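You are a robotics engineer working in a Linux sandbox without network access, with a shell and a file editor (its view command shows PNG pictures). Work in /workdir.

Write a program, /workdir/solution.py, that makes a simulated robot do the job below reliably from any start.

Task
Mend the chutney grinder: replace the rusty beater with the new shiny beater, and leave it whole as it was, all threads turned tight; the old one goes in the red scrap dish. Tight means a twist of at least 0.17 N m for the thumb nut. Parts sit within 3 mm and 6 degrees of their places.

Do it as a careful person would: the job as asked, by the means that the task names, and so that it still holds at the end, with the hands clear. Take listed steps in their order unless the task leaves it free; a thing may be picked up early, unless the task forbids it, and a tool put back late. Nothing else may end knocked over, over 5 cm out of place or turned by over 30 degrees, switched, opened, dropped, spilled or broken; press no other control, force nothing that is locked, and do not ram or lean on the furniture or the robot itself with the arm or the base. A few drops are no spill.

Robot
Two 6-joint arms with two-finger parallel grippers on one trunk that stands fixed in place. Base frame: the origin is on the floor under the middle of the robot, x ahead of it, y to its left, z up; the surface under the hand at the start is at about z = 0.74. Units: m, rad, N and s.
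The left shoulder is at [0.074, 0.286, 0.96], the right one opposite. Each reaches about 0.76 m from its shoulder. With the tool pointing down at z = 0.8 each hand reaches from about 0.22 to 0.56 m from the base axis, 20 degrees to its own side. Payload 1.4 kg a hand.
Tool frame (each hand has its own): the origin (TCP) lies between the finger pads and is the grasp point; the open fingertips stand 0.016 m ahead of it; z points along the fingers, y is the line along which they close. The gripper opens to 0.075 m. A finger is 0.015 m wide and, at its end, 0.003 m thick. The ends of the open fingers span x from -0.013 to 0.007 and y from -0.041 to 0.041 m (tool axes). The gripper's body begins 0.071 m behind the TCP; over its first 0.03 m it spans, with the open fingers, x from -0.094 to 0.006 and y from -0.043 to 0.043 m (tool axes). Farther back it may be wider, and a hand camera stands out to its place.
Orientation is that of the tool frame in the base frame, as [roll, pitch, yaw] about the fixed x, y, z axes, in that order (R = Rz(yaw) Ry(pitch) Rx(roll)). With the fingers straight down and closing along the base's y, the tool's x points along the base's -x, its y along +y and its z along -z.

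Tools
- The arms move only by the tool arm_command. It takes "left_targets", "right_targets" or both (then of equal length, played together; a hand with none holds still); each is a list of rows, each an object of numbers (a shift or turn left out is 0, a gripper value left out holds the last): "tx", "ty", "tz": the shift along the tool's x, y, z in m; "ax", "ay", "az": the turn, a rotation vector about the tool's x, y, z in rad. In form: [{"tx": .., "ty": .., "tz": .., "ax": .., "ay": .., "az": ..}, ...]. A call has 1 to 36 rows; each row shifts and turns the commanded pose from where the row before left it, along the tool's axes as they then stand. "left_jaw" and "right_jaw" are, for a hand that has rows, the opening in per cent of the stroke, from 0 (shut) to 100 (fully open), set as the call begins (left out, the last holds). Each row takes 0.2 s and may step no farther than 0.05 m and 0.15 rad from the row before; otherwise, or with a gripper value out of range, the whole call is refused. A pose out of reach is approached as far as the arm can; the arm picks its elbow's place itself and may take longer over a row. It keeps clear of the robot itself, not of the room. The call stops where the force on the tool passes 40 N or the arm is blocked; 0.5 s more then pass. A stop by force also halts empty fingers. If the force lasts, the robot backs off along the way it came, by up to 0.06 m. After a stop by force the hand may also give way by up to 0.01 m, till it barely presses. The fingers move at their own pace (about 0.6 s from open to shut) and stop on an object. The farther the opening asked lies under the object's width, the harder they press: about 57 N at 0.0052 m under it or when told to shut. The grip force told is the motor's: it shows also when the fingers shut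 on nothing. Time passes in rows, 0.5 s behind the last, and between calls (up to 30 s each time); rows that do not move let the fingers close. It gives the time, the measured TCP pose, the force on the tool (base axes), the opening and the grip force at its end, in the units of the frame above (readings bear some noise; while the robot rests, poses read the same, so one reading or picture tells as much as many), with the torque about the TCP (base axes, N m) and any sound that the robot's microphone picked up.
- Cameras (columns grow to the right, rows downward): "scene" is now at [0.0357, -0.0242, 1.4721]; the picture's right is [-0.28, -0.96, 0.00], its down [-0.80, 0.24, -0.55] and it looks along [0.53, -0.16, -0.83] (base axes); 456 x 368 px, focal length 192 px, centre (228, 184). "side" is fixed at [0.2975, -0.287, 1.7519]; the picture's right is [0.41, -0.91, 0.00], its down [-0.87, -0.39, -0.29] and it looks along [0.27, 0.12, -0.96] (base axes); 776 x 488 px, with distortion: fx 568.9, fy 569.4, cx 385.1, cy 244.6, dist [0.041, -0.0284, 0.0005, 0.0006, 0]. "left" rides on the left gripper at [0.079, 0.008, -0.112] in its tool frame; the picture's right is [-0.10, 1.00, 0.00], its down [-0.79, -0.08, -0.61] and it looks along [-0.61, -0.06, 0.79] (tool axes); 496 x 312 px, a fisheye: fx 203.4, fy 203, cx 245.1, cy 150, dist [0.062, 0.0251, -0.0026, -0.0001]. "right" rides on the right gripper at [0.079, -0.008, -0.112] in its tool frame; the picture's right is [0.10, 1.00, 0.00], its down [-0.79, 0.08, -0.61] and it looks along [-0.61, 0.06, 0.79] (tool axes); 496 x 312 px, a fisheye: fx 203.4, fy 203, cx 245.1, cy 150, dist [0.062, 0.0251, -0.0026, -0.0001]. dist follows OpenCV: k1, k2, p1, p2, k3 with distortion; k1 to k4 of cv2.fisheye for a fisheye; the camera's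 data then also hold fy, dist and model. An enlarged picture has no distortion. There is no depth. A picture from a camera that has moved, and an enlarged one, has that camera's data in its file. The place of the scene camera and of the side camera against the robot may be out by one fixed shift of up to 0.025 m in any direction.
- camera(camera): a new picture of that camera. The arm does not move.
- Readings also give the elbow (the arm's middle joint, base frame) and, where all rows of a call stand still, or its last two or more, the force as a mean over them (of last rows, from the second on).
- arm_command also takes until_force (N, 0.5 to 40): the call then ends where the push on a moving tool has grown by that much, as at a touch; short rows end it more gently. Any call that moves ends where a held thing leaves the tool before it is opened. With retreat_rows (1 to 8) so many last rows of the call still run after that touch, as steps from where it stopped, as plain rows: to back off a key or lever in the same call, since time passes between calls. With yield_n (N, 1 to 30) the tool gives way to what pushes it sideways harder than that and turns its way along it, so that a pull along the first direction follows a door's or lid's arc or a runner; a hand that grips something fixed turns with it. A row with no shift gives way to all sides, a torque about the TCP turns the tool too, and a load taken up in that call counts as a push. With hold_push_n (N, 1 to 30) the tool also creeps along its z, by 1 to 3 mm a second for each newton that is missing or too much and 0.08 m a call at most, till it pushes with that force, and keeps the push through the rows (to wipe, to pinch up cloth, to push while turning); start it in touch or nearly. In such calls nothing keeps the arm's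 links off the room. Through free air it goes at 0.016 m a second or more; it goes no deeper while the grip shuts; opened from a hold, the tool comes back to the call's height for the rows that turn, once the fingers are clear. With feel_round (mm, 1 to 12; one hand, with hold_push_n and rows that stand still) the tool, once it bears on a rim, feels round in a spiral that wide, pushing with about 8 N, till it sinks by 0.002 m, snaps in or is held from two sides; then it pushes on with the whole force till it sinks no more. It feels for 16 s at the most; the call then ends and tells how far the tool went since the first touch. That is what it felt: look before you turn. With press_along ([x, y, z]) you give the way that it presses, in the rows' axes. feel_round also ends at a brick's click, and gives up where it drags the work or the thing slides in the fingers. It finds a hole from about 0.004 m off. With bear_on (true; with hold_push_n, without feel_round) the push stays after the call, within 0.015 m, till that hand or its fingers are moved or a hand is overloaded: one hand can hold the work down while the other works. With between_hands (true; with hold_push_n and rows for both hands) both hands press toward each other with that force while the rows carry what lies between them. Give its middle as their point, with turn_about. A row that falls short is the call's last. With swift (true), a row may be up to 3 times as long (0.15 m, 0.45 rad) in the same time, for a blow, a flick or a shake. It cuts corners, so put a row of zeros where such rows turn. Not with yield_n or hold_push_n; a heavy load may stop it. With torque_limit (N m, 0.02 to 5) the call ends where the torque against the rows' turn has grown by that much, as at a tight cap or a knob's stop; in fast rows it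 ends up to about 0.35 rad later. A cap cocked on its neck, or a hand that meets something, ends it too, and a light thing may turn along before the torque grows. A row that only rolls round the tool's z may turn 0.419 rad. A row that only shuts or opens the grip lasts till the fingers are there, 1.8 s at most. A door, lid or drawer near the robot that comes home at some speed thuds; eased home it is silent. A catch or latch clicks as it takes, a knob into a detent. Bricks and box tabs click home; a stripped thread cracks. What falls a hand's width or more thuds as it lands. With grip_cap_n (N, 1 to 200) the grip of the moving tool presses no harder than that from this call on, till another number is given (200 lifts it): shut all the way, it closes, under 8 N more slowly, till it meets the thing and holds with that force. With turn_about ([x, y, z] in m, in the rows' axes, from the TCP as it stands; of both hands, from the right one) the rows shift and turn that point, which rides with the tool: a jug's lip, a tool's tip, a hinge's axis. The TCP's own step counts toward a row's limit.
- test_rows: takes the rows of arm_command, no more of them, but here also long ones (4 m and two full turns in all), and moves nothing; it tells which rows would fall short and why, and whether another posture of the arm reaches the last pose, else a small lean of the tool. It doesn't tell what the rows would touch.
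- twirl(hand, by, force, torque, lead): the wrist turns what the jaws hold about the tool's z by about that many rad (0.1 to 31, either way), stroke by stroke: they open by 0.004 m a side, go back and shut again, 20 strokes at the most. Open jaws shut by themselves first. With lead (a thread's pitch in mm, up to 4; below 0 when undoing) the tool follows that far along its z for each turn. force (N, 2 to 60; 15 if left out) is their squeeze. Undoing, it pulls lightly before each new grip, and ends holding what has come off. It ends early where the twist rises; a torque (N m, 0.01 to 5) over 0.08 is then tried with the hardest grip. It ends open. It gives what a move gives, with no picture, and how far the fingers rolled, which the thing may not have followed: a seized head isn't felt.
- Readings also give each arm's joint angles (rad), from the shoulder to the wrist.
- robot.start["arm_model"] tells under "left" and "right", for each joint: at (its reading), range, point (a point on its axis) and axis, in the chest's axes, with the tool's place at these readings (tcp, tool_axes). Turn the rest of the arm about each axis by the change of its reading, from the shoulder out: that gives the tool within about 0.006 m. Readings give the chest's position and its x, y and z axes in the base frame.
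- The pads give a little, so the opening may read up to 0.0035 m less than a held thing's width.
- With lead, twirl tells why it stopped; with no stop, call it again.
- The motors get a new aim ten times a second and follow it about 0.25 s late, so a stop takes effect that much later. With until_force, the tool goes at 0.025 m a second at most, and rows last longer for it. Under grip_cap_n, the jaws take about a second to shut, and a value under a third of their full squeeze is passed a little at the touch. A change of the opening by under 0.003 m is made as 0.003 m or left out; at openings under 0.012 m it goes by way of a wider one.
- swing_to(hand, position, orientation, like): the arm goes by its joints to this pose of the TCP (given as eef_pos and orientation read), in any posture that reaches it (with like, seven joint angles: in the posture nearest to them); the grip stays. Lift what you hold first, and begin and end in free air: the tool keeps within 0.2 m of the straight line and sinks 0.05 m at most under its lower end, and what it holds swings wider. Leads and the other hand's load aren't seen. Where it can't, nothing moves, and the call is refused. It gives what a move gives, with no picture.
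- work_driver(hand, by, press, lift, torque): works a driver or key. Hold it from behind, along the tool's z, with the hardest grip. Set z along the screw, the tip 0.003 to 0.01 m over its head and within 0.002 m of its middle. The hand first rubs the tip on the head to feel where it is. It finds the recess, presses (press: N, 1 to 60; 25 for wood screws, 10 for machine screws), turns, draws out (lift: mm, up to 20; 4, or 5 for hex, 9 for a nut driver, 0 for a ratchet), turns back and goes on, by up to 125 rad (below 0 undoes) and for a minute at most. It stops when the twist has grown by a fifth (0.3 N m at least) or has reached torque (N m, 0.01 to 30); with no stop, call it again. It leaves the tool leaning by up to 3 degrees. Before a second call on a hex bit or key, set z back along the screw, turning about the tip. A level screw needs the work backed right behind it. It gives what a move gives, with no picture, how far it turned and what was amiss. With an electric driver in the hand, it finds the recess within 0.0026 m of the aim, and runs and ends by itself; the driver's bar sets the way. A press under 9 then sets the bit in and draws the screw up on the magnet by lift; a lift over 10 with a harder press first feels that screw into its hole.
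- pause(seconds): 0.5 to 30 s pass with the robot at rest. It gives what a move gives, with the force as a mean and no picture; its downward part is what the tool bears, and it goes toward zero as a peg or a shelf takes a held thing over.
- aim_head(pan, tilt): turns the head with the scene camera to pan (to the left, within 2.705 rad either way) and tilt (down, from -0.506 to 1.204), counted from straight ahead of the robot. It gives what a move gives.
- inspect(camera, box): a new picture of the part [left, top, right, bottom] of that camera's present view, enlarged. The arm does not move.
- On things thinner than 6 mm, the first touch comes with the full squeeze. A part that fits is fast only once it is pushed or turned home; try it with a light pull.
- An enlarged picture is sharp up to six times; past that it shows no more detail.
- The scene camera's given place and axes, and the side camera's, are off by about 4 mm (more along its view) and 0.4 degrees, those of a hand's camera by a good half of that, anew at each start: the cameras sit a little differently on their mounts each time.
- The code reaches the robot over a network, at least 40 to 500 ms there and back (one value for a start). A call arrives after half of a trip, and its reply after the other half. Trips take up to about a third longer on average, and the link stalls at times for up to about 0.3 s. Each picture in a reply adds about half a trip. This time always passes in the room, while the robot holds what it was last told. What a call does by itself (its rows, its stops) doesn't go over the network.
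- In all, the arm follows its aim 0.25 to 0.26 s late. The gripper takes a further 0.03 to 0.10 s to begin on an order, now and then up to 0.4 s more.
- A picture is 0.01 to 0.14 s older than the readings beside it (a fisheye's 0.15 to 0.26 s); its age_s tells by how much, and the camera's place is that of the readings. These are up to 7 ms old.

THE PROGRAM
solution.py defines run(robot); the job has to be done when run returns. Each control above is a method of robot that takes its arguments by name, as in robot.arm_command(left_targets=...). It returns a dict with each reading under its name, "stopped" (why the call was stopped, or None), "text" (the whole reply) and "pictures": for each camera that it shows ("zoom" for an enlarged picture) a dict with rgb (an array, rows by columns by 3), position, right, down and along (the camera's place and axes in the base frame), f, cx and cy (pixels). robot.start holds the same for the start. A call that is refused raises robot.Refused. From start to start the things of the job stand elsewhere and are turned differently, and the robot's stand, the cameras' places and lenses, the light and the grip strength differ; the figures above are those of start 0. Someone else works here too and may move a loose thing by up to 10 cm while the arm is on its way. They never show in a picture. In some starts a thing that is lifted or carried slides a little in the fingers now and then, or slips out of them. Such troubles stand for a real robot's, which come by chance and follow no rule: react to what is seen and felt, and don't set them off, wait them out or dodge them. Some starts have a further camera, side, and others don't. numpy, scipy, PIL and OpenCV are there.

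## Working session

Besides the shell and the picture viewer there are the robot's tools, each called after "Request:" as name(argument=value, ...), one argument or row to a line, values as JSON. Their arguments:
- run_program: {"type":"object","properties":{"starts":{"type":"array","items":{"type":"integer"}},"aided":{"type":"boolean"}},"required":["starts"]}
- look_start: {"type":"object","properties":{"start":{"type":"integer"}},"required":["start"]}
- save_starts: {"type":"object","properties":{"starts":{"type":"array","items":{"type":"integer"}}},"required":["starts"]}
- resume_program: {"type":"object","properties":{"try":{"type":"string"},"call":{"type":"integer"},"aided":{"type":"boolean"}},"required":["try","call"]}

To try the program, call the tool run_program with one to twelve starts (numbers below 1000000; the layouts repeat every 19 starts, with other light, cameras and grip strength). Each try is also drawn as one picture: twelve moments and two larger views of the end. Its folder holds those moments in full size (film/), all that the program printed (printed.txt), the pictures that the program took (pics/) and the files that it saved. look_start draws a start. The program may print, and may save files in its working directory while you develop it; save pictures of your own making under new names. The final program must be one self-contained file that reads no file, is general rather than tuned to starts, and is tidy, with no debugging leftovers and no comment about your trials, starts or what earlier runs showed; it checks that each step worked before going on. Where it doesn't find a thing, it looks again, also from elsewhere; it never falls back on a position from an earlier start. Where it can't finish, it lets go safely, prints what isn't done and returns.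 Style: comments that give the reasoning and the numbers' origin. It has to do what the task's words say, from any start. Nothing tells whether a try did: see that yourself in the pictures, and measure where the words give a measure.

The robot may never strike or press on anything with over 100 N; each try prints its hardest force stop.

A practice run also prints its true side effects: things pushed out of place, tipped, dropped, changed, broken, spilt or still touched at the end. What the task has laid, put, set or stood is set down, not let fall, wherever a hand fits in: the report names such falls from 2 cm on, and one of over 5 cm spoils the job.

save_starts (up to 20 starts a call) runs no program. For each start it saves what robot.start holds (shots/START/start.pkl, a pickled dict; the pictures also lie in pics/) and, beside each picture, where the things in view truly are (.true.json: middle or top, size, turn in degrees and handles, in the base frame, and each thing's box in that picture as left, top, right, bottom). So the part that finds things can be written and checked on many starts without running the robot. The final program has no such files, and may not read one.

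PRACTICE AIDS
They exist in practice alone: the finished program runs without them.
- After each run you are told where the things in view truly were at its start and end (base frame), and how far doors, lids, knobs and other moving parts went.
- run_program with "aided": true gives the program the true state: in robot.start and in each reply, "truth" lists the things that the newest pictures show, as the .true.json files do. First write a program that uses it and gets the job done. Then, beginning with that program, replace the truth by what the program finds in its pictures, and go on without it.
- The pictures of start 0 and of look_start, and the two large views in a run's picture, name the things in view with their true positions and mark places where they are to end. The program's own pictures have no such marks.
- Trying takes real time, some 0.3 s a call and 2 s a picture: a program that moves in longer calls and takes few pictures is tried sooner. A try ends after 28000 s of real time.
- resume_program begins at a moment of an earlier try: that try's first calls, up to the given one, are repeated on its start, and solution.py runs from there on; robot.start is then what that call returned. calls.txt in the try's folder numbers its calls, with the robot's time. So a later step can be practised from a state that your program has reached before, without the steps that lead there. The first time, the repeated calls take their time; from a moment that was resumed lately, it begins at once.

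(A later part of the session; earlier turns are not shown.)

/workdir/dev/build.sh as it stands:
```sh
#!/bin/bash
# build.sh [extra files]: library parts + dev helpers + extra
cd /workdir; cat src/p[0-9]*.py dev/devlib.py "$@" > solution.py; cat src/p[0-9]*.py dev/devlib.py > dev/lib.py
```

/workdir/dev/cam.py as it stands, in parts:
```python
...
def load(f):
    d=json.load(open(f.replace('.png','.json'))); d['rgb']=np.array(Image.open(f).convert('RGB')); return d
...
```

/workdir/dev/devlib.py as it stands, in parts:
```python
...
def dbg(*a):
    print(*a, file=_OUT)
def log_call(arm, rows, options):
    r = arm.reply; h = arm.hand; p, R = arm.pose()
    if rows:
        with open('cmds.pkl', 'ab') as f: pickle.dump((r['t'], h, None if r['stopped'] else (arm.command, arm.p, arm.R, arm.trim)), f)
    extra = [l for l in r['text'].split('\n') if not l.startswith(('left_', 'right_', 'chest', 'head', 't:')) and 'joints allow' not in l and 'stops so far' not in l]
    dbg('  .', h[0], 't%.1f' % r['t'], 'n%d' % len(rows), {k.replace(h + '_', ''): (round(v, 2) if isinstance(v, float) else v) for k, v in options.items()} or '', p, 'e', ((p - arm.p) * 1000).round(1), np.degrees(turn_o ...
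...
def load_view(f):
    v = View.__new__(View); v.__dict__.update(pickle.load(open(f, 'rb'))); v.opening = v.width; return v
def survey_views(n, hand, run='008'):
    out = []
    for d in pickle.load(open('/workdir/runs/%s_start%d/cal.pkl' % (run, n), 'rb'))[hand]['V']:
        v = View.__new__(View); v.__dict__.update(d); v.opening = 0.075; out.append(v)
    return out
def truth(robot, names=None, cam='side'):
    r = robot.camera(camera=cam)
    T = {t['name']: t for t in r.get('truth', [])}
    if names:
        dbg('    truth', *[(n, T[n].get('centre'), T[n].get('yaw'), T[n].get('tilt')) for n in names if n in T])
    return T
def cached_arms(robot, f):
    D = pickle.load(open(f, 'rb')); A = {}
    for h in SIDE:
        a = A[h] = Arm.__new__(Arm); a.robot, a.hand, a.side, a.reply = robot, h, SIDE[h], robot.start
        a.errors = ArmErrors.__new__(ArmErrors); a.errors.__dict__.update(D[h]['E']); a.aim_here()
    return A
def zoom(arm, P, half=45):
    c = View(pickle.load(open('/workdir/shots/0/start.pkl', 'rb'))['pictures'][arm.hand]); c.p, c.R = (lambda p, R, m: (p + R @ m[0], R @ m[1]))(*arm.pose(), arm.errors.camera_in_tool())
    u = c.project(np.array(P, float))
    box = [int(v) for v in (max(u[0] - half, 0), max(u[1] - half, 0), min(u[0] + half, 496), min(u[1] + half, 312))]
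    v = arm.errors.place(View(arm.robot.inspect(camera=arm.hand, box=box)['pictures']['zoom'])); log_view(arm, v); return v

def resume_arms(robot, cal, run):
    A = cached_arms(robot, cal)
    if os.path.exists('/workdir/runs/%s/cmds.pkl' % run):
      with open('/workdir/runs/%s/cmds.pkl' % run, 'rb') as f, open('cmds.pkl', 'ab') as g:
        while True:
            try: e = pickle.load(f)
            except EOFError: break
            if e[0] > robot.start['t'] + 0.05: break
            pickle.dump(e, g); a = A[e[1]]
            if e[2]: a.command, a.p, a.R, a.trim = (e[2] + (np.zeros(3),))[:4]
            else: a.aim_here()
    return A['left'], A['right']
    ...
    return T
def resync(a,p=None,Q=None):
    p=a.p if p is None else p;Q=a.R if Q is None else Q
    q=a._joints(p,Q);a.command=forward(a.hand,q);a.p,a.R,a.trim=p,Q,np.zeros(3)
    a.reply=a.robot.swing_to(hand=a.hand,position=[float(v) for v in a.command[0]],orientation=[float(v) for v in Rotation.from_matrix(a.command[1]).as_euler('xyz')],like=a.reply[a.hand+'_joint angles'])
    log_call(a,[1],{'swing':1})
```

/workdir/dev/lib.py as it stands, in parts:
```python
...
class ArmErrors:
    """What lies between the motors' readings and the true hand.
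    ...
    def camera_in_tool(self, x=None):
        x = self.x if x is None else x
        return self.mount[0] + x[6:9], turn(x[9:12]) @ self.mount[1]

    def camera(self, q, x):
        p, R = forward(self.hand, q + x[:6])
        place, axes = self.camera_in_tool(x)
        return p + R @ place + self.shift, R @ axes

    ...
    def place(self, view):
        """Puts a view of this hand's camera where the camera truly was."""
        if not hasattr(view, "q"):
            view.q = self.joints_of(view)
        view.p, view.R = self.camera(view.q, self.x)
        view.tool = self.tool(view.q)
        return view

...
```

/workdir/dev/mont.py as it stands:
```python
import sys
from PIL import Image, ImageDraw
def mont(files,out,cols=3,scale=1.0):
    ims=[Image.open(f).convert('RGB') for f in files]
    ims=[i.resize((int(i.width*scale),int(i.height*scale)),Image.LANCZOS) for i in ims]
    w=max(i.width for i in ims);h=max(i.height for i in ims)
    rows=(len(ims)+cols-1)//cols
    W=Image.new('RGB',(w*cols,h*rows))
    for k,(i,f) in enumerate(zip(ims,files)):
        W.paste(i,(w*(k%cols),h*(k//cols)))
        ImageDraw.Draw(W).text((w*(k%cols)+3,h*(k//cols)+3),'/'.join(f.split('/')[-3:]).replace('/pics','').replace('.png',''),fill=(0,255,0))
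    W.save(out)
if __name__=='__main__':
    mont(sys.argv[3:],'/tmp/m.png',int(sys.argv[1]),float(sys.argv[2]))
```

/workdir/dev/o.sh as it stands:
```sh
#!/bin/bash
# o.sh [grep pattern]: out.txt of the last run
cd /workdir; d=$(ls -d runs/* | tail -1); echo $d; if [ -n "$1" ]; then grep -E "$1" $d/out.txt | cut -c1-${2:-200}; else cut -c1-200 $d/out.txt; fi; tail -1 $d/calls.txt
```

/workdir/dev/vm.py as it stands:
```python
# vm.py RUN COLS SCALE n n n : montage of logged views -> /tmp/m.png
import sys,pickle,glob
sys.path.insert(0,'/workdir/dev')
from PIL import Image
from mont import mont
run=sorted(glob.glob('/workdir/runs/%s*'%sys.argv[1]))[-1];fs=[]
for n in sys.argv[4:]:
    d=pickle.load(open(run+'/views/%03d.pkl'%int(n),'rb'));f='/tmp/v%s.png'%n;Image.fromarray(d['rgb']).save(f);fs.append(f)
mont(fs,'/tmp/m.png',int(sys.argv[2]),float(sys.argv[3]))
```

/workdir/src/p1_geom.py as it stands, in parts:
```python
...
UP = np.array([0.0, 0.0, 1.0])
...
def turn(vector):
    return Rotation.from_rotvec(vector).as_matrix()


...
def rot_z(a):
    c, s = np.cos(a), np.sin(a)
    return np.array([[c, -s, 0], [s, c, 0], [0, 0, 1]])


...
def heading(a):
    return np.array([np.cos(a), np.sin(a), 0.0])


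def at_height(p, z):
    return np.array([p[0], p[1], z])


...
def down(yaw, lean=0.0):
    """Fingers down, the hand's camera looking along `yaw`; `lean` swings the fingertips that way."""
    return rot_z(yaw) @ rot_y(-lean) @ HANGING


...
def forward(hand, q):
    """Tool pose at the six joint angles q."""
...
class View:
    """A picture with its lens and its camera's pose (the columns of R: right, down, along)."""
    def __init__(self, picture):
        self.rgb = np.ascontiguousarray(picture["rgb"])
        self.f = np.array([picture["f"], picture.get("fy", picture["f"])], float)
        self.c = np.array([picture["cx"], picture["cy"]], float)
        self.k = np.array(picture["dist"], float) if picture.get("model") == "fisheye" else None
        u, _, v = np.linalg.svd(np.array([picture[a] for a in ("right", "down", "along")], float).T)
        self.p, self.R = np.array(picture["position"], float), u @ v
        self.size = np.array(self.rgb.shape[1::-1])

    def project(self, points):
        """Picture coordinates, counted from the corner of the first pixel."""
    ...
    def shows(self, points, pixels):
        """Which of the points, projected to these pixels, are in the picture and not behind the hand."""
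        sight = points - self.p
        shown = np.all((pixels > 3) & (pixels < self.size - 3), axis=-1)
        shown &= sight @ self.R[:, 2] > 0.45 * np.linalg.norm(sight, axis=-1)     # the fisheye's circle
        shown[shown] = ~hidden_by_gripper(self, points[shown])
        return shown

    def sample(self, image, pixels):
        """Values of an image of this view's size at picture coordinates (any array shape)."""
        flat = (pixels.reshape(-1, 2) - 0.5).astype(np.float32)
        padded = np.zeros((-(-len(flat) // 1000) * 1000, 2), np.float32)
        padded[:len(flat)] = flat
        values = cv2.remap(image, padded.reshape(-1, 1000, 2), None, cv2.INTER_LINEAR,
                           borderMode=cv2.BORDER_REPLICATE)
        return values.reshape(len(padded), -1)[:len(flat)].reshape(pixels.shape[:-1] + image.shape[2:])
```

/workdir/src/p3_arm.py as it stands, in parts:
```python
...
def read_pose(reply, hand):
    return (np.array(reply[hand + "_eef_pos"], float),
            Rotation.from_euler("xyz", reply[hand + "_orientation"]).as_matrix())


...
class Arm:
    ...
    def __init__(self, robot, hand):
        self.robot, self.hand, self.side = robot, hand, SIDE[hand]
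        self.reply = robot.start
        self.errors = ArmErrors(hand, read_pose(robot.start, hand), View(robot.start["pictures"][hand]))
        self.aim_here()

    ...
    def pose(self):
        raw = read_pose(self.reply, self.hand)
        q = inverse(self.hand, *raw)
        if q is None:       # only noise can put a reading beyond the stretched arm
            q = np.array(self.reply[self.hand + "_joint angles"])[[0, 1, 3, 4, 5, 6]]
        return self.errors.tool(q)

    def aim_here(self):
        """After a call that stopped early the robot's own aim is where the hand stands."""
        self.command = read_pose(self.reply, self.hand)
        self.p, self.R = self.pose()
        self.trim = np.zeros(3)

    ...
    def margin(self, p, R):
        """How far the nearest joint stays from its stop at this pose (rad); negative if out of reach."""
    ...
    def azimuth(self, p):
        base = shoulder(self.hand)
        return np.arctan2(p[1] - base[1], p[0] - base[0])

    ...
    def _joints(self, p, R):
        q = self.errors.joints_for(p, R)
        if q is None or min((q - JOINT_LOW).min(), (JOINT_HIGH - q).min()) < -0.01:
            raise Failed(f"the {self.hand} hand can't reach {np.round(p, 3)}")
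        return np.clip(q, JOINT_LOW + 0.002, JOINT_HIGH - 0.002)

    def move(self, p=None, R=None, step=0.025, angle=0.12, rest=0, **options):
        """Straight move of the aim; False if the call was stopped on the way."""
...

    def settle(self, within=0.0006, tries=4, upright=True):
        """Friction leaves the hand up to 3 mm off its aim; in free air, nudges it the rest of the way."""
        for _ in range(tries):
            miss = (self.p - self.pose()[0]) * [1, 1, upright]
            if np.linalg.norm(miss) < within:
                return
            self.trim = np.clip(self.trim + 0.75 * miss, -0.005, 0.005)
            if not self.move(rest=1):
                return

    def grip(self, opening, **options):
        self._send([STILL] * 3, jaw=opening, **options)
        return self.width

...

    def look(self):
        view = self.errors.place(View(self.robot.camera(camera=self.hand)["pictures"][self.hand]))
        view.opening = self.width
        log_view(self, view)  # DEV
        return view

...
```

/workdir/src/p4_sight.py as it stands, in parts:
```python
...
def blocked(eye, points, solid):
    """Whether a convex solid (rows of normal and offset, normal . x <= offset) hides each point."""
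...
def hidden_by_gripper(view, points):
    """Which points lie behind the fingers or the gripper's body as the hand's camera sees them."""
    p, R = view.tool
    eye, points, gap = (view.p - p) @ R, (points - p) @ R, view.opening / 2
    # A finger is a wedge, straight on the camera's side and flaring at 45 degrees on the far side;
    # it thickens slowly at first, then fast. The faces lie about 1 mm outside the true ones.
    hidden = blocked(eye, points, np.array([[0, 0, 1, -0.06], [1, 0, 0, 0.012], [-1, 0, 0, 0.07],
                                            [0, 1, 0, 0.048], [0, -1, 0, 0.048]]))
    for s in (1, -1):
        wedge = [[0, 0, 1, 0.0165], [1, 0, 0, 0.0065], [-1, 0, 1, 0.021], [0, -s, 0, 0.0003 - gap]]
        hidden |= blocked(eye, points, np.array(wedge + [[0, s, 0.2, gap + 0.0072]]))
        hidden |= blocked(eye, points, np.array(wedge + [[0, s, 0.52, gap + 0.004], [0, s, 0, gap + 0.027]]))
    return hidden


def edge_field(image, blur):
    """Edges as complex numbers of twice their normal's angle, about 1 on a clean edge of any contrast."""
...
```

View /tmp/m.png

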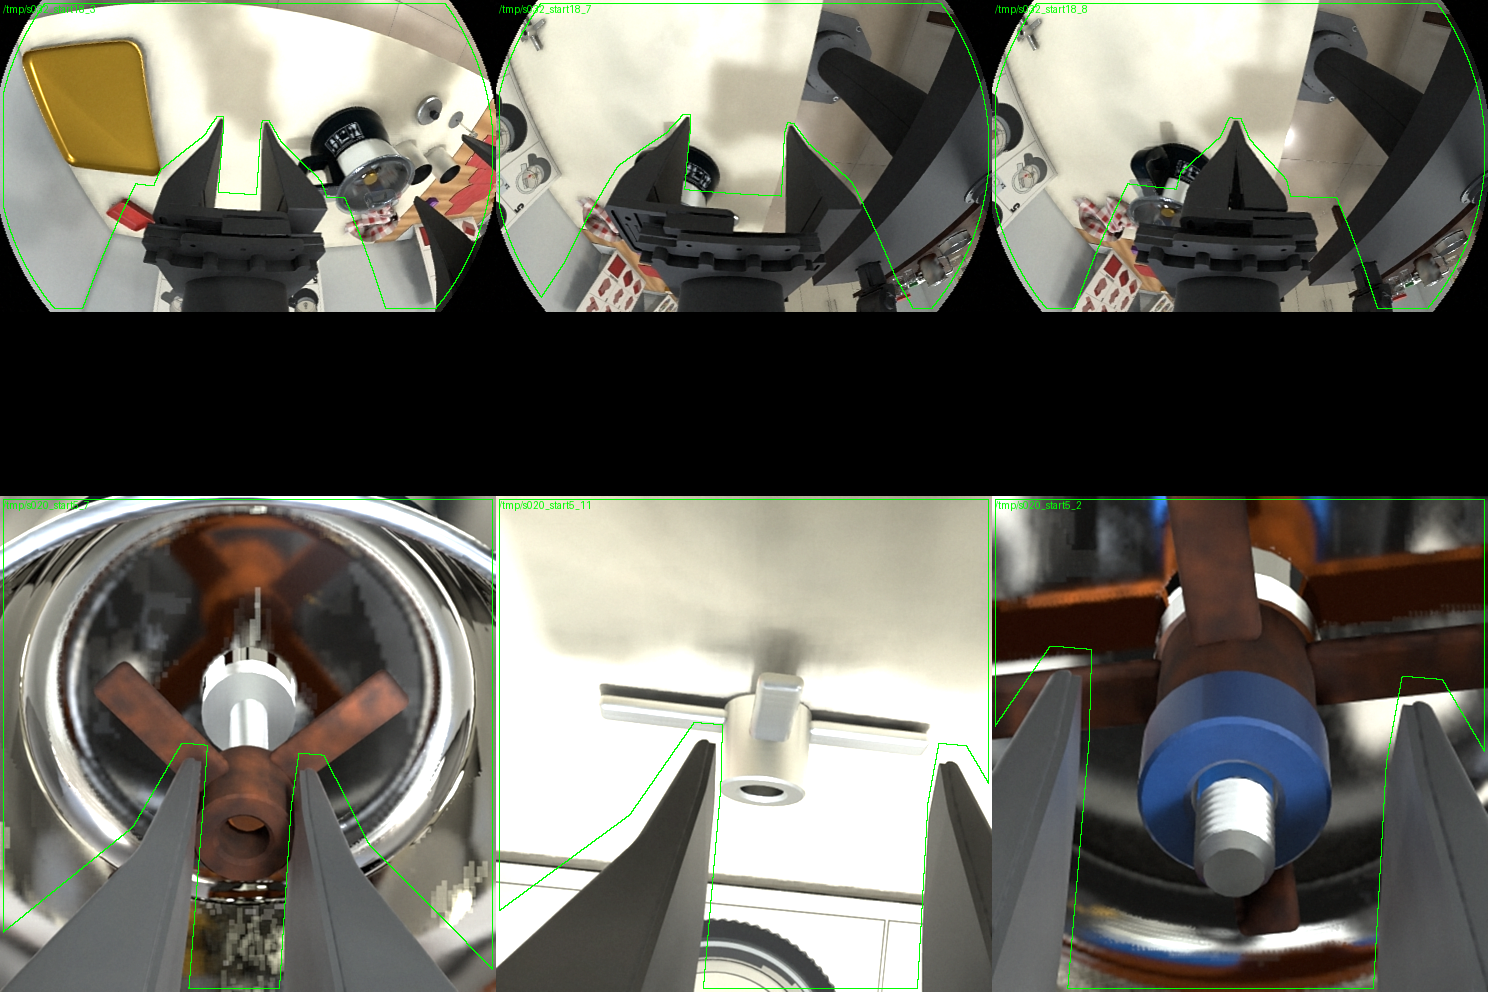

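```bash
cd /workdir && python3 - <<'E'
s=open('src/p4_sight.py').read()
s=s.replace("[[0, 0, 1, -0.06], [1, 0, 0, 0.012], [-1, 0, 0, 0.07],","[[0, 0, 1, -0.065], [1, 0, 0, 0.01], [-1, 0, 0, 0.07],")
s+='''class Shape:
    """A thing's edges in its own axes (z up from its foot), and the solids that hide them."""

    def __init__(self, spacing, yaws=1, period=2 * np.pi):
        self.spacing = spacing                          # between edge points
        self.yaws = np.arange(yaws) * period / yaws     # the turns that a search tries
        self.points, self.tangents, self.on_top = np.zeros((0, 3)), np.zeros((0, 3)), np.zeros(0, bool)
        self.walls, self.solids = [], []

    def path(self, corners, on_top=True):
        """An edge through these corners; on_top marks those seen from every side."""
        corners = np.array(corners, float)
        length = np.r_[0, np.cumsum(np.linalg.norm(np.diff(corners, axis=0), axis=1))]
        count = max(int(length[-1] / self.spacing), 2)
        at = (np.arange(count) + 0.5) * length[-1] / count
        points, ahead = (np.stack([np.interp(s, length, c) for c in corners.T], 1) for s in (at, at + 1e-6))
        self.points = np.r_[self.points, points]
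        self.tangents = np.r_[self.tangents, (ahead - points) / 1e-6]
        self.on_top = np.r_[self.on_top, np.full(count, on_top)]
        return self

    def ring(self, radius, z, on_top=True):
        return self.path([radius * heading(a) + z * UP for a in np.linspace(0, 2 * np.pi, 121)], on_top)

    def cylinder(self, radius, low, high):
        """An upright wall: it has two outlines, and hides what is behind it."""
        self.walls.append((radius, low, high))
        sides = [[*heading(a), 0.96 * radius] for a in np.arange(16) * np.pi / 8]
        self.solids.append(np.array(sides + [[0, 0, 1, high - 0.0003], [0, 0, -1, -low - 0.0003]]))
        return self

    def block(self, low, high):
        self.solids.append(np.c_[np.r_[np.eye(3), -np.eye(3)], np.r_[high, np.negative(low)] - 0.0003])
        return self

    def seen_from(self, eye):
        points, tangents = [self.points], [self.tangents]
        for radius, low, high in self.walls:
            if np.hypot(*eye[:2]) > 1.5 * radius:
                heights = np.arange(low + self.spacing / 2, high, self.spacing)[:, None] * UP
                for s in (1, -1):
                    side = np.arctan2(eye[1], eye[0]) + s * np.arccos(radius / np.hypot(*eye[:2]))
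                    points.append(radius * heading(side) + heights)
                    tangents.append(UP + 0 * heights)
        points, tangents = np.concatenate(points), np.concatenate(tangents)
        seen = np.ones(len(points), bool)
        for solid in self.solids:
            seen &= ~blocked(eye, points, solid)
        return points[seen], tangents[seen]


class Sighting:
    """Where a thing is (its foot p and its axes R), and how well its edges fit there (0 to about 1)."""

    def __init__(self, p, R, fit=0.0):
        self.p, self.R, self.fit = np.array(p, float), R, fit

    @property
    def yaw(self):
        return np.arctan2(self.R[1, 0] - self.R[0, 1], self.R[0, 0] + self.R[1, 1])

    @property
    def tilt(self):
        return np.arccos(np.clip(self.R[2, 2], -1, 1))


def edge_profiles(shape, view, p, R, reach):
    """Across each visible edge point: offsets (px), edge strength there, and px per unit of pose."""
    points, tangents = shape.seen_from((view.p - p) @ R)
    arms, tangents = points @ R.T, tangents @ R.T
    pixels = view.project(p + arms)
    shown = view.shows(p + arms, pixels)
    arms, tangents, pixels = arms[shown], tangents[shown], pixels[shown]
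    by_shift = np.stack([view.project(p + arms + 1e-5 * axis) - pixels for axis in np.eye(3)], -1) / 1e-5
    normal = np.einsum("nij,nj->ni", by_shift, tangents) @ [[0, 1], [-1, 0]]
    normal /= np.linalg.norm(normal, axis=1, keepdims=True) + 1e-9
    slope = np.einsum("ni,nij->nj", normal, by_shift)
    scale = view.f[0] / np.linalg.norm(p - view.p)
    blur = round(float(np.clip(0.12 * shape.spacing * scale, 0.8, 2.0)), 1)
    if blur not in view.fields:
        field = edge_field(view.rgb, blur)
        view.fields[blur] = np.stack([field.real, field.imag], -1).astype(np.float32)
    offsets = np.linspace(-1, 1, 41) * (reach * scale + 3 * blur)
    field = view.sample(view.fields[blur], pixels[:, None] + offsets[:, None] * normal[:, None]) @ [1, 1j]
    strength = np.maximum((field * (normal @ [1, -1j])[:, None] ** 2).real, 0)
    return offsets / blur + 0 * strength, strength, np.c_[slope, np.cross(arms, slope)] / blur


def refine(shape, views, start, spread, reach):
    """Pulls a sighting onto the edges in the views.

    spread tells how far it may be off (x, y, z, then the three turns); reach is how far round each
    edge point the search goes. Each point is drawn to the edges near it, over a narrowing range.
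    """
    p, R, x = start.p, start.R, np.zeros(6)
    for share in (1.0, 0.4, 0.15, 0.0):
        parts = [edge_profiles(shape, view, p, R, share * reach) for view in views]
        offsets, strength, slopes = (np.concatenate(part) for part in zip(*parts))
        if len(slopes) < 15:
            return Sighting(start.p, start.R)
        step = np.zeros(6)
        for narrow in (0.5, 0.5, 0.35, 0.35, 0.25, 0.25):
            width = np.maximum(narrow * offsets[:, -1], 1.0)
            pull = strength ** 3 * np.exp(-0.5 * ((offsets - (slopes @ step)[:, None]) / width[:, None]) ** 2)
            target = (pull * offsets).sum(1) / (pull.sum(1) + 1e-9)
            # Neighbouring points err alike, so each counts for a good deal less than its own width.
            weight = 0.1 * pull.max(1) / (pull.max(1) + 0.1) / width ** 2
            normal = slopes.T @ (weight[:, None] * slopes) + np.diag(np.power(spread, -2.0))
            step = np.linalg.solve(normal, slopes.T @ (weight * target) - x / np.square(spread))
        x += step
        p, R = start.p + x[:3], turn(x[3:]) @ start.R
    near = np.abs(offsets - (slopes @ step)[:, None]) < 0.6
    return Sighting(p, R, float((strength * near).max(1).sum() / (len(slopes) + 10)))


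def search(shape, views, sheet, z, yaws=None, count=4):
    """The places on the sheet where an upright thing with its foot on the level z fits best."""
    yaws = shape.yaws if yaws is None else yaws
    points, tangents = shape.points[shape.on_top], shape.tangents[shape.on_top]
    levels = np.rint(points[:, 2] / (1.5 * sheet.step))
    half = int(np.hypot(points[:, 0], points[:, 1]).max() / sheet.step) + 1
    scores = np.zeros((len(yaws), len(sheet.y), len(sheet.x)), np.float32)
    for level in np.unique(levels):
        here = levels == level
        edges = sheet.edges(views, z + points[here, 2].mean())
        for score, yaw in zip(scores, yaws):
            cells = np.rint((points[here] @ rot_z(yaw).T)[:, 1::-1] / sheet.step).astype(int) + half
            pattern = np.zeros((2 * half + 1, 2 * half + 1), np.complex64)
            np.add.at(pattern, tuple(cells.T), -(tangents[here] @ rot_z(yaw).T @ [1, 1j, 0]) ** 2)
            for part in (np.real, np.imag):
                score += cv2.filter2D(np.ascontiguousarray(part(edges)), -1, np.ascontiguousarray(part(pattern)),
                                      borderType=cv2.BORDER_CONSTANT)
    peaks = np.argwhere(scores == ndimage.maximum_filter(scores, (3, 5, 5), mode=("wrap", "nearest", "nearest")))
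    peaks = peaks[np.argsort(-scores[tuple(peaks.T)])[:count]]
    return [Sighting([sheet.x[j], sheet.y[i], z], rot_z(yaws[k]), scores[k, i, j] / len(points)) for k, i, j in peaks]


'''
open('src/p4_sight.py','w').write(s)
s=open('src/p1_geom.py').read()
s=s.replace('''        self.size = np.array(self.rgb.shape[1::-1])
''','''        self.size = np.array(self.rgb.shape[1::-1])
        self.fields = {}    # edge fields, by their blur
''')
s=s.replace('''        padded = np.zeros((-(-len(flat) // 1000) * 1000, 2), np.float32)''','''        padded = np.zeros((len(flat) // 1000 * 1000 + 1000, 2), np.float32)     # remap wants short rows''')
open('src/p1_geom.py','w').write(s)
s=open('src/p3_arm.py').read()
s=s.replace('''        self.errors = ArmErrors(hand, read_pose(robot.start, hand), View(robot.start["pictures"][hand]))
''','''        self.lens = View(robot.start["pictures"][hand])
        self.errors = ArmErrors(hand, read_pose(robot.start, hand), self.lens)
''')
s=s.replace('''    def look(self):
        view = self.errors.place(View(self.robot.camera(camera=self.hand)["pictures"][self.hand]))
        view.opening = self.width
''','''    def look(self, at=None, radius=0.0):
        """A picture from the hand's camera: the whole view, or enlarged round a point."""
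        if at is None:
            picture = self.robot.camera(camera=self.hand)["pictures"][self.hand]
        else:
            (p, R), (place, axes) = self.pose(), self.errors.camera_in_tool()
            self.lens.p, self.lens.R = p + R @ place, R @ axes
            # A box under 84 px would be enlarged more than the six times that are sharp.
            half = np.clip(radius * self.lens.f[0] / np.linalg.norm(at - self.lens.p), 42, 150)
            middle = np.clip(self.lens.project(at), half, self.lens.size - half)
            box = [int(v) for v in np.r_[middle - half, middle + half]]
            picture = self.robot.inspect(camera=self.hand, box=box)["pictures"]["zoom"]
        view = self.errors.place(View(picture))
        view.opening = self.width
''')
s=s.replace('''    def settle(self''','''    def reset(self, p=None, R=None):
        """Gives the robot the aim afresh, as a pose: rows only add to an aim that a stop has left unsure."""
        self.p, self.R = self.p if p is None else np.array(p, float), self.R if R is None else R
        self.command, self.trim = forward(self.hand, self._joints(self.p, self.R)), np.zeros(3)
        self.reply = self.robot.swing_to(
            hand=self.hand, position=self.command[0].tolist(), like=self.reply[self.hand + "_joint angles"],
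            orientation=Rotation.from_matrix(self.command[1]).as_euler("xyz").tolist())
        log_call(self, [1], {"swing": 1})  # DEV

    def settle(self''')
open('src/p3_arm.py','w').write(s)
s=open('dev/devlib.py').read()
s=s.replace("v.opening = v.width; return v","v.opening = v.width; v.fields = {}; return v").replace("v.opening = 0.075; out","v.opening = 0.075; v.fields = {}; out")
s=s.replace("a.errors.__dict__.update(D[h]['E']); a.aim_here()","a.errors.__dict__.update(D[h]['E']); a.aim_here(); a.lens = View(pickle.load(open('/workdir/shots/0/start.pkl', 'rb'))['pictures'][h])")
s=s[:s.index('def zoom(')]+s[s.index('def resume_arms'):s.index('def resync')]
open('dev/devlib.py','w').write(s)
E
tail -3 runs/020_start5/calls.txt; head -5 runs/020_start5/calls.txt
cat > dev/e12.py <<'E'
def run(robot):
    L,R=resume_arms(robot,'/workdir/runs/008_start5/cal.pkl','020_start5')
    R.reset();R.grip(0.075)
    T=truth(robot)
    for n,t in T.items(): dbg(n,t.get('centre'),t.get('yaw'))
    def around(P,h,rad,tag,yaws=(-1.8,-1.1,-0.4,0.4,1.1,1.8),lean=0):
        P=np.array(P);az=R.azimuth(P);dbg(tag)
        R.move(at_height(R.p,0.90))
        R.move(at_height(P,0.90),down(az+yaws[0],lean))
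        for y in yaws:
            if R.margin(P+h*UP,down(az+y,lean))>0:
                R.move(P+h*UP,down(az+y,lean),rest=1);R.look(P,rad)
    around([0.3915,-0.0715,0.815],0.065,0.02,'stud')
    around([0.3915,-0.0715,0.85],0.07,0.1,'rim')
    around([0.4744,-0.26,0.753],0.06,0.02,'nut')
    around([0.4356,-0.2557,0.75],0.06,0.02,'collar')
    around([0.32,-0.27,0.752],0.06,0.045,'rusty')
    around(np.array(T['chutney jar lid']['centre'])*[1,1,0]+[0,0,0.755],0.09,0.1,'lid')
    B=np.array([0.578,-0.145,0.75]);dbg('shiny');az=R.azimuth(B)
    R.move(at_height(R.p,0.90))
    for roll,lean in ((0,0.5),(0,0.8),(-1.0,0.4),(-1.7,0.4),(-1.7,0.7)):
        Q=down(az,lean)@rot_z(roll);p=B-0.07*Q[:,2]
        if R.margin(p,Q)>0:
            R.move(p+0.05*UP,Q);R.move(p,Q,rest=1);R.look(B,0.045)
E
dev/build.sh dev/e12.py
```

```text
277 360.0 s inspect
278 362.1 s arm_command
279 362.1 s inspect
1 2.2 s arm_command
2 3.6 s arm_command
3 3.6 s camera
4 7.5 s arm_command
5 8.7 s arm_command
```

Request:
resume_program(
  try="020_start5",
  call=279,
  aided=true,
)

```text
start 5: the program crashed; ended at 382 s after 18 calls; force stops 1, the hardest at 52 N; side effects: chutney jar is still touched; picture: runs/033_start5/film.png
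truly, at the start (base frame, m): chutney jar middle [0.395, -0.019, 0.795], turned -72.0 degrees; shiny beater middle [0.578, -0.137, 0.749], turned -78.0 degrees; sealing collar middle [0.388, 0.003, 0.813], turned -72.0 degrees; thumb nut middle [0.388, 0.003, 0.827], turned -72.0 degrees; chutney jar lid middle [0.393, -0.013, 0.864], turned -72.0 degrees; rusty beater middle [0.388, 0.003, 0.799], turned -72.0 degrees; scrap dish top [0.612, -0.295, 0.744], turned -92.0 degrees; brass tray middle [0.398, -0.333, 0.748], turned -90.0 degrees; filter lid middle [0.323, 0.262, 0.753], turned -90.0 degrees; filter pot middle [0.423, 0.257, 0.775], turned -90.0 degrees; pressing disc middle [0.328, 0.362, 0.769], turned -90.0 degrees; pierced cup middle [0.423, 0.362, 0.773], turned -90.0 degrees; red scrap dish middle [0.612, -0.295, 0.751], turned -92.0 degrees
truly, at the end (base frame, m): chutney jar middle [0.362, -0.074, 0.803], turned 130.0 degrees; shiny beater middle [0.578, -0.137, 0.749], turned -78.0 degrees; sealing collar middle [0.437, -0.247, 0.749], turned 103.0 degrees; thumb nut middle [0.475, -0.249, 0.753], turned 79.0 degrees; chutney jar lid middle [0.393, -0.351, 0.764], turned 101.0 degrees; rusty beater middle [0.324, -0.257, 0.753], turned 146.0 degrees; scrap dish top [0.612, -0.295, 0.744], turned -92.0 degrees; filter lid middle [0.323, 0.262, 0.753], turned -90.0 degrees; filter pot middle [0.423, 0.257, 0.775], turned -90.0 degrees; brass tray middle [0.398, -0.333, 0.748], turned -90.0 degrees; red scrap dish middle [0.612, -0.295, 0.751], turned -92.0 degrees; leaflet middle [0.757, 0.009, 0.889], turned -80.0 degrees; pressing disc middle [0.328, 0.362, 0.769], turned -90.0 degrees; pierced cup middle [0.423, 0.362, 0.773], turned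 -90.0 degrees
truly, parts that move: red gift box right inner wall turns from 90 (shut) to 0 (open) degrees: 0 at the start, 0 to 0 on the way, 0 at the end; red gift box right wall top turns from 90 (shut) to 0 (open) degrees: 0 at the start, 0 to 0 on the way, 0 at the end; red gift box right front ear turns from 90 (shut) to 0 (open) degrees: -0 at the start, -0 to -0 on the way, -0 at the end
Traceback (most recent call last):
  File "solution.py", line 891, in run
    around([0.3915,-0.0715,0.85],0.07,0.1,'rim')
    ~~~~~~^^^^^^^^^^^^^^^^^^^^^^^^^^^^^^^^^^^^^^
  File "solution.py", line 886, in around
    R.move(at_height(P,0.90),down(az+yaws[0],lean))
    ~~~~~~^^^^^^^^^^^^^^^^^^^^^^^^^^^^^^^^^^^^^^^^^
  File "solution.py", line 484, in move
    path = [self._joints(*between(start, goal, (i + 1) / n)) for i in range(n)]
            ~~~~~~~~~~~~^^^^^^^^^^^^^^^^^^^^^^^^^^^^^^^^^^^^
  File "solution.py", line 474, in _joints
    raise Failed(f"the {self.hand} hand can't reach {np.round(p, 3)}")
<run_path>.Failed: the right hand can't reach [ 0.392 -0.072  0.9  ]
```

```bash
cd /workdir && dev/o.sh . 260 | tail -32
```

```text
chutney jar [0.368, -0.07, 0.804] 130.0
shiny beater [0.578, -0.137, 0.749] -78.0
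sealing collar [0.437, -0.247, 0.749] 103.0
thumb nut [0.475, -0.249, 0.753] 79.0
chutney jar lid [0.393, -0.351, 0.764] 101.0
rusty beater [0.324, -0.257, 0.753] 146.0
scrap dish None -92.0
filter lid [0.323, 0.262, 0.753] -90.0
filter pot [0.423, 0.257, 0.775] -90.0
brass tray [0.398, -0.333, 0.748] -90.0
red scrap dish [0.612, -0.295, 0.751] -92.0
leaflet [0.757, 0.009, 0.889] -80.0
pressing disc [0.328, 0.362, 0.769] -90.0
pierced cup [0.423, 0.362, 0.773] -90.0
stud
  . r t365.3 n1  [ 0.3909 -0.0717  0.8973] e [-0.6 -0.2 -2.7] [-0.   0.   0.2] F [-2.7 -1.8 -1.2] T [ 0.   -0.02  0.02] w 0.0745 g 0.1 
  . r t369.3 n17  [ 0.3909 -0.0717  0.8988] e [-0.6 -0.2 -1.2] [-0.2  0.4  0.4] F [4.9 2.2 0.2] T [-0.02  0.03  0.01] w 0.0745 g 0.0 
  . r t370.2 n2  [ 0.3909 -0.0723  0.8805] e [-0.6 -0.8  0.5] [-0.1  0.2  0.3] F [0.8 0.6 1.3] T [-0.04  0.04  0.04] w 0.0745 g 0.0 
  view 1 
  . r t372.3 n7  [ 0.3925 -0.0722  0.8809] e [ 1.  -0.7  0.9] [ 0.2 -0.3 -0.5] F [-3.4 -2.2  0.1] T [ 0.   -0.05 -0.04] w 0.0745 g 0.1 
  view 2 
  . r t374.4 n7  [ 0.3916 -0.0711  0.8803] e [0.1 0.4 0.3] [ 0.  -0.1 -0.6] F [ 0.1 -1.2 -0.2] T [ 0.01 -0.03 -0.01] w 0.0745 g 0.0 
  view 3 
  . r t376.8 n8  [ 0.392  -0.0711  0.8795] e [ 0.5  0.4 -0.5] [ 0.2 -0.2 -0.6] F [6.  4.6 1.2] T [-0.02  0.05 -0.05] w 0.0745 g 0.1 
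  view 4 
  . r t378.9 n7  [ 0.4045 -0.0628  0.8794] e [13.   8.7 -0.6] [ 2.4 -3.3 -2.9] F [8.6 4.8 1.7] T [-0.04  0.44 -0.63] w 0.0738 g 0.1 
  view 5 
  . r t380.9 n7  [ 0.3939 -0.0685  0.8796] e [ 2.4  3.  -0.4] [ 0.9 -0.5 -0.6] F [1.5 0.8 1.2] T [ 0.06  0.02 -0.05] w 0.0745 g 0.0 
  view 6 
rim
  . r t381.8 n1  [ 0.391  -0.0711  0.8968] e [-0.5  0.4 -3.2] [ 0.2  0.2 -0.4] F [ 0.7  0.9 -2.8] T [ 0.07 -0.04 -0.01] w 0.0745 g 0.1 
297 381.8 s arm_command
```

```bash
cd /workdir && ls runs/033_start5/film runs/032_start18/views; python3 dev/vm.py 032 2 1.5 1 2 4 5; cat dev/e11.py
```

```text
runs/032_start18/views:
001.pkl
002.pkl
003.pkl
004.pkl
005.pkl
006.pkl
007.pkl
008.pkl

runs/033_start5/film:
00_0s.png
01_27s.png
02_51s.png
03_69s.png
04_94s.png
05_113s.png
06_142s.png
07_172s.png
08_225s.png
09_265s.png
10_328s.png
11_382s.png
def run(robot):
    A=cached_arms(robot,'/workdir/runs/008_start18/cal.pkl');L,R=A['left'],A['right']
    L.park();R.park()
    P=np.array([0.42,-0.08,0.90])
    L.swing(np.array([0.42,0.10,0.93]),down(-1.57,0.7),rest=2)
    for y in (0,1.57):
        R.swing(P,down(y),rest=2,jaw=0.03);zoom(L,P+[0,0,0.02],50);zoom(L,P+[0,0,0.08],130);R.look()
    R.grip(0.075);R.look();R.grip(0.0);R.look();R.grip(0.03)
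    L.park()
    B=np.array([0.70,-0.10,0.80]);az=R.azimuth(B)
    R.swing(B+[-0.03,0,0.05],down(az,1.0));R.move(B)
    for z in np.arange(0.785,0.745,-0.003):
        R.move(at_height(B,z),rest=2)
        if R.force[2]>9: break
```

View /tmp/m.png

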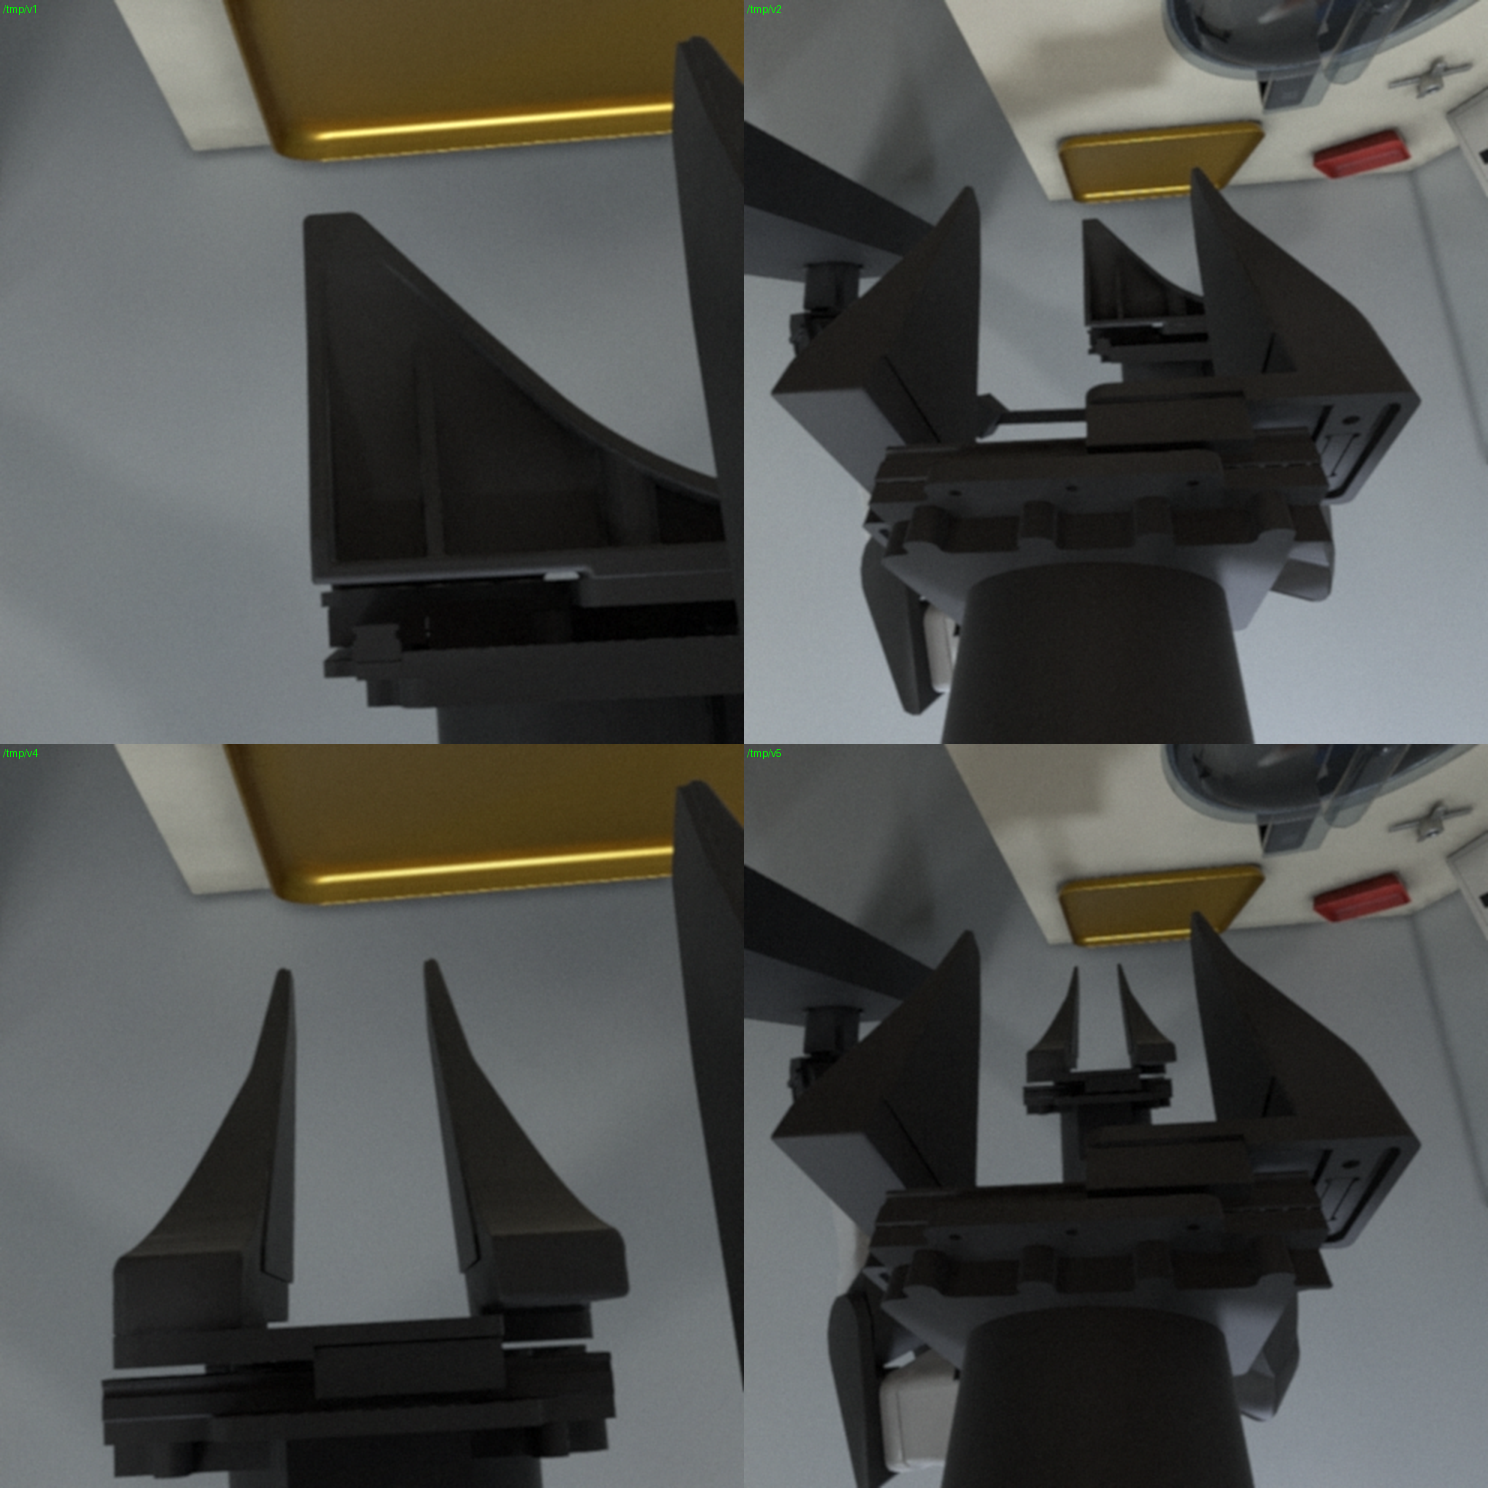

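View /workdir/runs/033_start5/film.png

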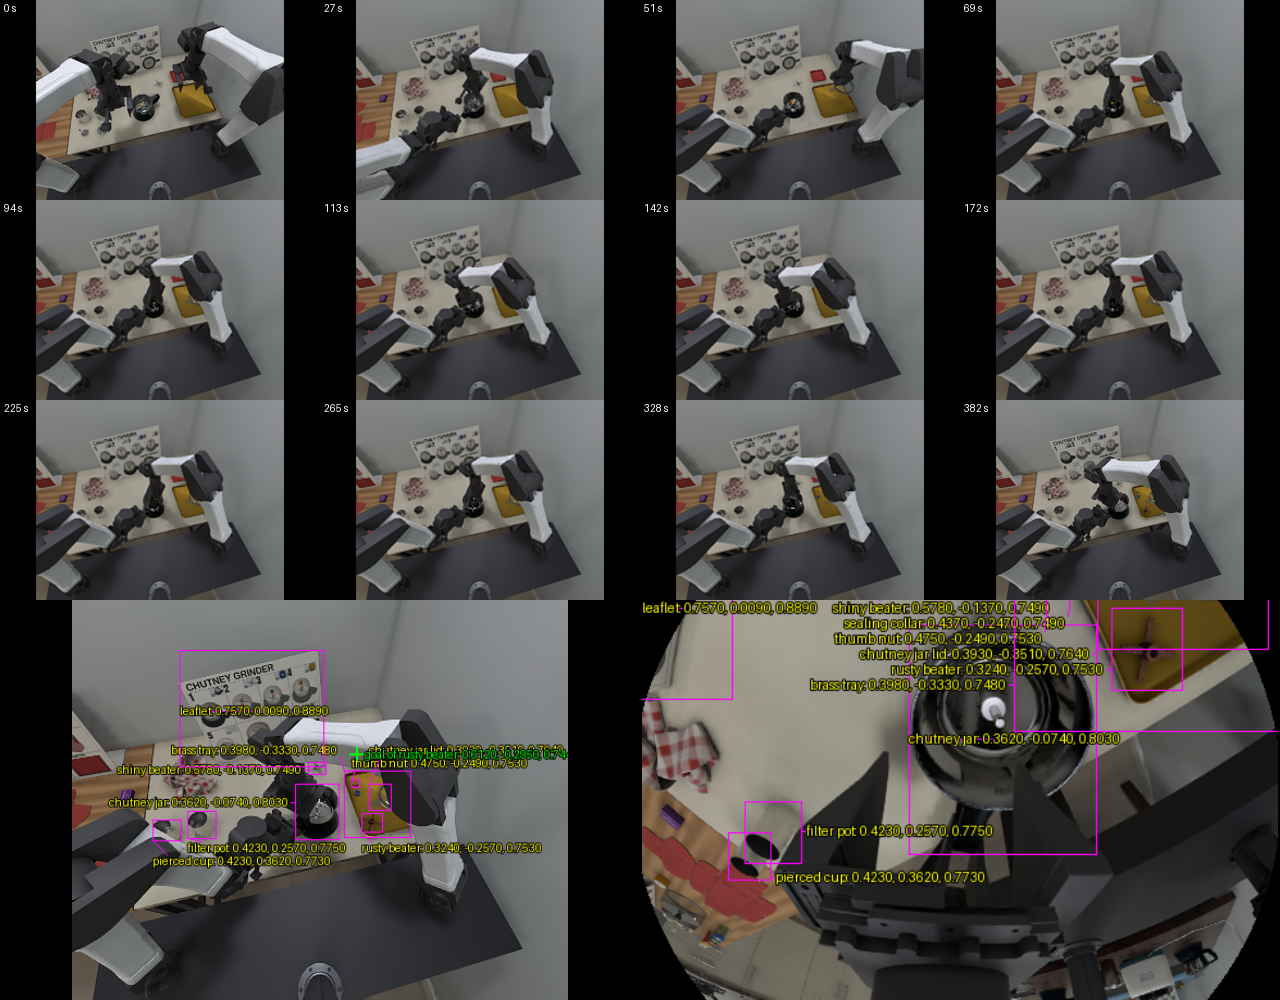

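```bash
cd /workdir && for r in 017 018 019 020 021 026 029; do echo == $r; grep -ho "chutney jar', [^)]*)\|jar \[[^;]*;" runs/${r}_start5/out.txt | uniq | head -8; done; grep -n "'l'\|\. l " runs/017_start5/out.txt | tail -5 | cut -c1-200; sed -n '/^def run/,$p' runs/018_start5/solution.py;  sed -n '/^def run/,$p' runs/019_start5/solution.py
```

```text
== 017
chutney jar', [0.373, -0.05, 0.796], 135.0, 0)
chutney jar', [0.374, -0.05, 0.796], 135.0, 0)
chutney jar', [0.375, -0.049, 0.795], 135.0, 0)
chutney jar', [0.374, -0.049, 0.796], 135.0, 0)
chutney jar', [0.375, -0.049, 0.795], 135.0, 0)
== 018
== 019
jar [0.377, -0.047, 0.796] y136 t1;
jar [0.377, -0.046, 0.796] y136 t1;
== 020
jar [0.377, -0.046, 0.796] y136 t0;
jar [0.377, -0.046, 0.795] y136 t0;
== 021
jar [0.378, -0.046, 0.796] y136 t0;
jar [0.378, -0.046, 0.795] y136 t0;
== 026
== 029
jar [0.374, -0.05, 0.796] y135 t0;
jar [0.374, -0.05, 0.795] y135 t0;
jar [0.374, -0.05, 0.796] y135 t0;
jar [0.374, -0.05, 0.795] y135 t0;
jar [0.379, -0.055, 0.807] y135 t2;
jar [0.379, -0.051, 0.805] y138 t5;
jar [0.378, -0.049, 0.801] y137 t4;
jar [0.376, -0.047, 0.799] y136 t3;
15:  . l t27.8 n3  [0.2782 0.0441 0.8887] e [-18.4  17.7  51.8] [ 0.2  0.3 -0. ] F [-1.   0.9  2.6] T [ 0.04  0.02 -0.03] w 0.05 g 0.1 ["left hand out of reach, approached as far as the arm can: row 1
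16:  . l t29.1 n4  [0.2966 0.0284 0.8727] e [-18.4  20.4  50.7] [0.1 0.4 0.5] F [-2.7  1.8  1.2] T [0.01 0.04 0.05] w 0.05 g 0.1 
17:  . l t30.3 n3  [0.3164 0.0067 0.8228] e [ 1.4 -1.3  0.8] [-0.2 -0.2 -0.4] F [0.  0.4 2.7] T [0.1  0.06 0.07] w 0.05 g 0.1 
18:  . l t31.3 n2  [0.3156 0.007  0.8222] e [ 0.6 -1.   0.2] [-0.1 -0.1 -0.3] F [ 1.8 -0.6  0.1] T [0.   0.01 0.  ] w 0.05 g 0.0 
19:  . l t32.7 n3 {'jaw': 0.0} [0.3143 0.0063 0.822 ] e [-0.7 -1.7 -0. ] [-0.5  0.3 -0.4] F [ 0.5 -0.5  0.8] T [0.   0.22 0.  ] w 0.0209 g 57.7 
def run(robot):
    A=cached_arms(robot,'/workdir/runs/008_start5/cal.pkl');L,R=A['left'],A['right']
    L.command,L.p,L.R,R.command,R.p,R.R=pickle.load(open('/workdir/runs/017_start5/state.pkl','rb'))
    J=np.array([0.389,-0.0665,0]);az=R.azimuth(J);z=0.836;tot=0
    R.move(J+[0,0,0.865],down(az-1.2),jaw=0.036);R.settle();zoom(R,J+[0,0,0.83],40)
    R.move(J+[0,0,z],step=0.01);R.settle();R.grip(0);J=at_height(R.pose()[0],0);zoom(R,J+[0,0,0.83],40)
    for k in range(8):
        R.move(J+[0,0,z],down(az-1.2+0.012*(k+1)),rest=1)
    for k in range(14):
        R.move(J+[0,0,z+0.001],down(az+1.2),angle=0.14);tot+=2.4
        T=truth(robot,None,cam='right');n=T['thumb nut'];dbg('   turned',round(tot/2/np.pi,2),n['centre'],n['yaw'],n['tilt'],T['chutney jar']['centre'],T['chutney jar']['yaw'])
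        z1=R.pose()[0][2]
        R.move(R.p+0.003*UP,rest=1)
        T=truth(robot,None,cam='right');n2=T['thumb nut'];dbg('   pulled',n2['centre'],T['chutney jar']['centre'],T['chutney jar']['tilt'])
        if n2['centre'][2]-T['chutney jar']['centre'][2]-(n['centre'][2]-0.796)>0.0018: break
        R.move(R.p-0.003*UP);z=0.836+n['centre'][2]-0.8275
        R.grip(0.036);R.move(J+[0,0,z],down(az-1.2),angle=0.14);R.grip(0)
    R.move(J+[0,0,0.86],step=0.01);zoom(R,J+[0,0,0.84],40)
    R.move(J+[0,0,0.885]);zoom(R,J+[0,0,0.82],30);R.look()
    pickle.dump((L.command,L.p,L.R,R.command,R.p,R.R),open('state.pkl','wb'))
def run(robot):
    L,R=resume_arms(robot,'/workdir/runs/008_start5/cal.pkl','018_start5')
    J=np.array([0.3906,-0.0728,0]);az=R.azimuth(J);z=0.842;tot=5.35*2*np.pi
    R.move(R.p+[0,0,0.002],until_force=0.5)
    for k in range(14):
        R.grip(0.034);R.move(J+[0,0,z],down(az-1.2),angle=0.14);R.grip(0)
        R.move(J+[0,0,z+0.002],down(az+1.2),angle=0.14);tot+=2.4
        z1=R.pose()[0][2]
        R.move(R.p+0.003*UP,rest=1);z2=R.pose()[0][2]
        dbg('   turned',round(tot/2/np.pi,2),z1,z2,R.force[2]);T=tr(robot,'thumb nut','chutney jar')
        if z2-z1>0.0015: break
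        R.move(R.p-0.003*UP);z+=0.0005
    R.move(J+[0,0,0.86],step=0.01);zoom(R,J+[0,0,0.84],40)
    R.move(J+[0,0,0.885]);zoom(R,J+[0,0,0.825],25);tr(robot,'thumb nut','chutney jar')
```

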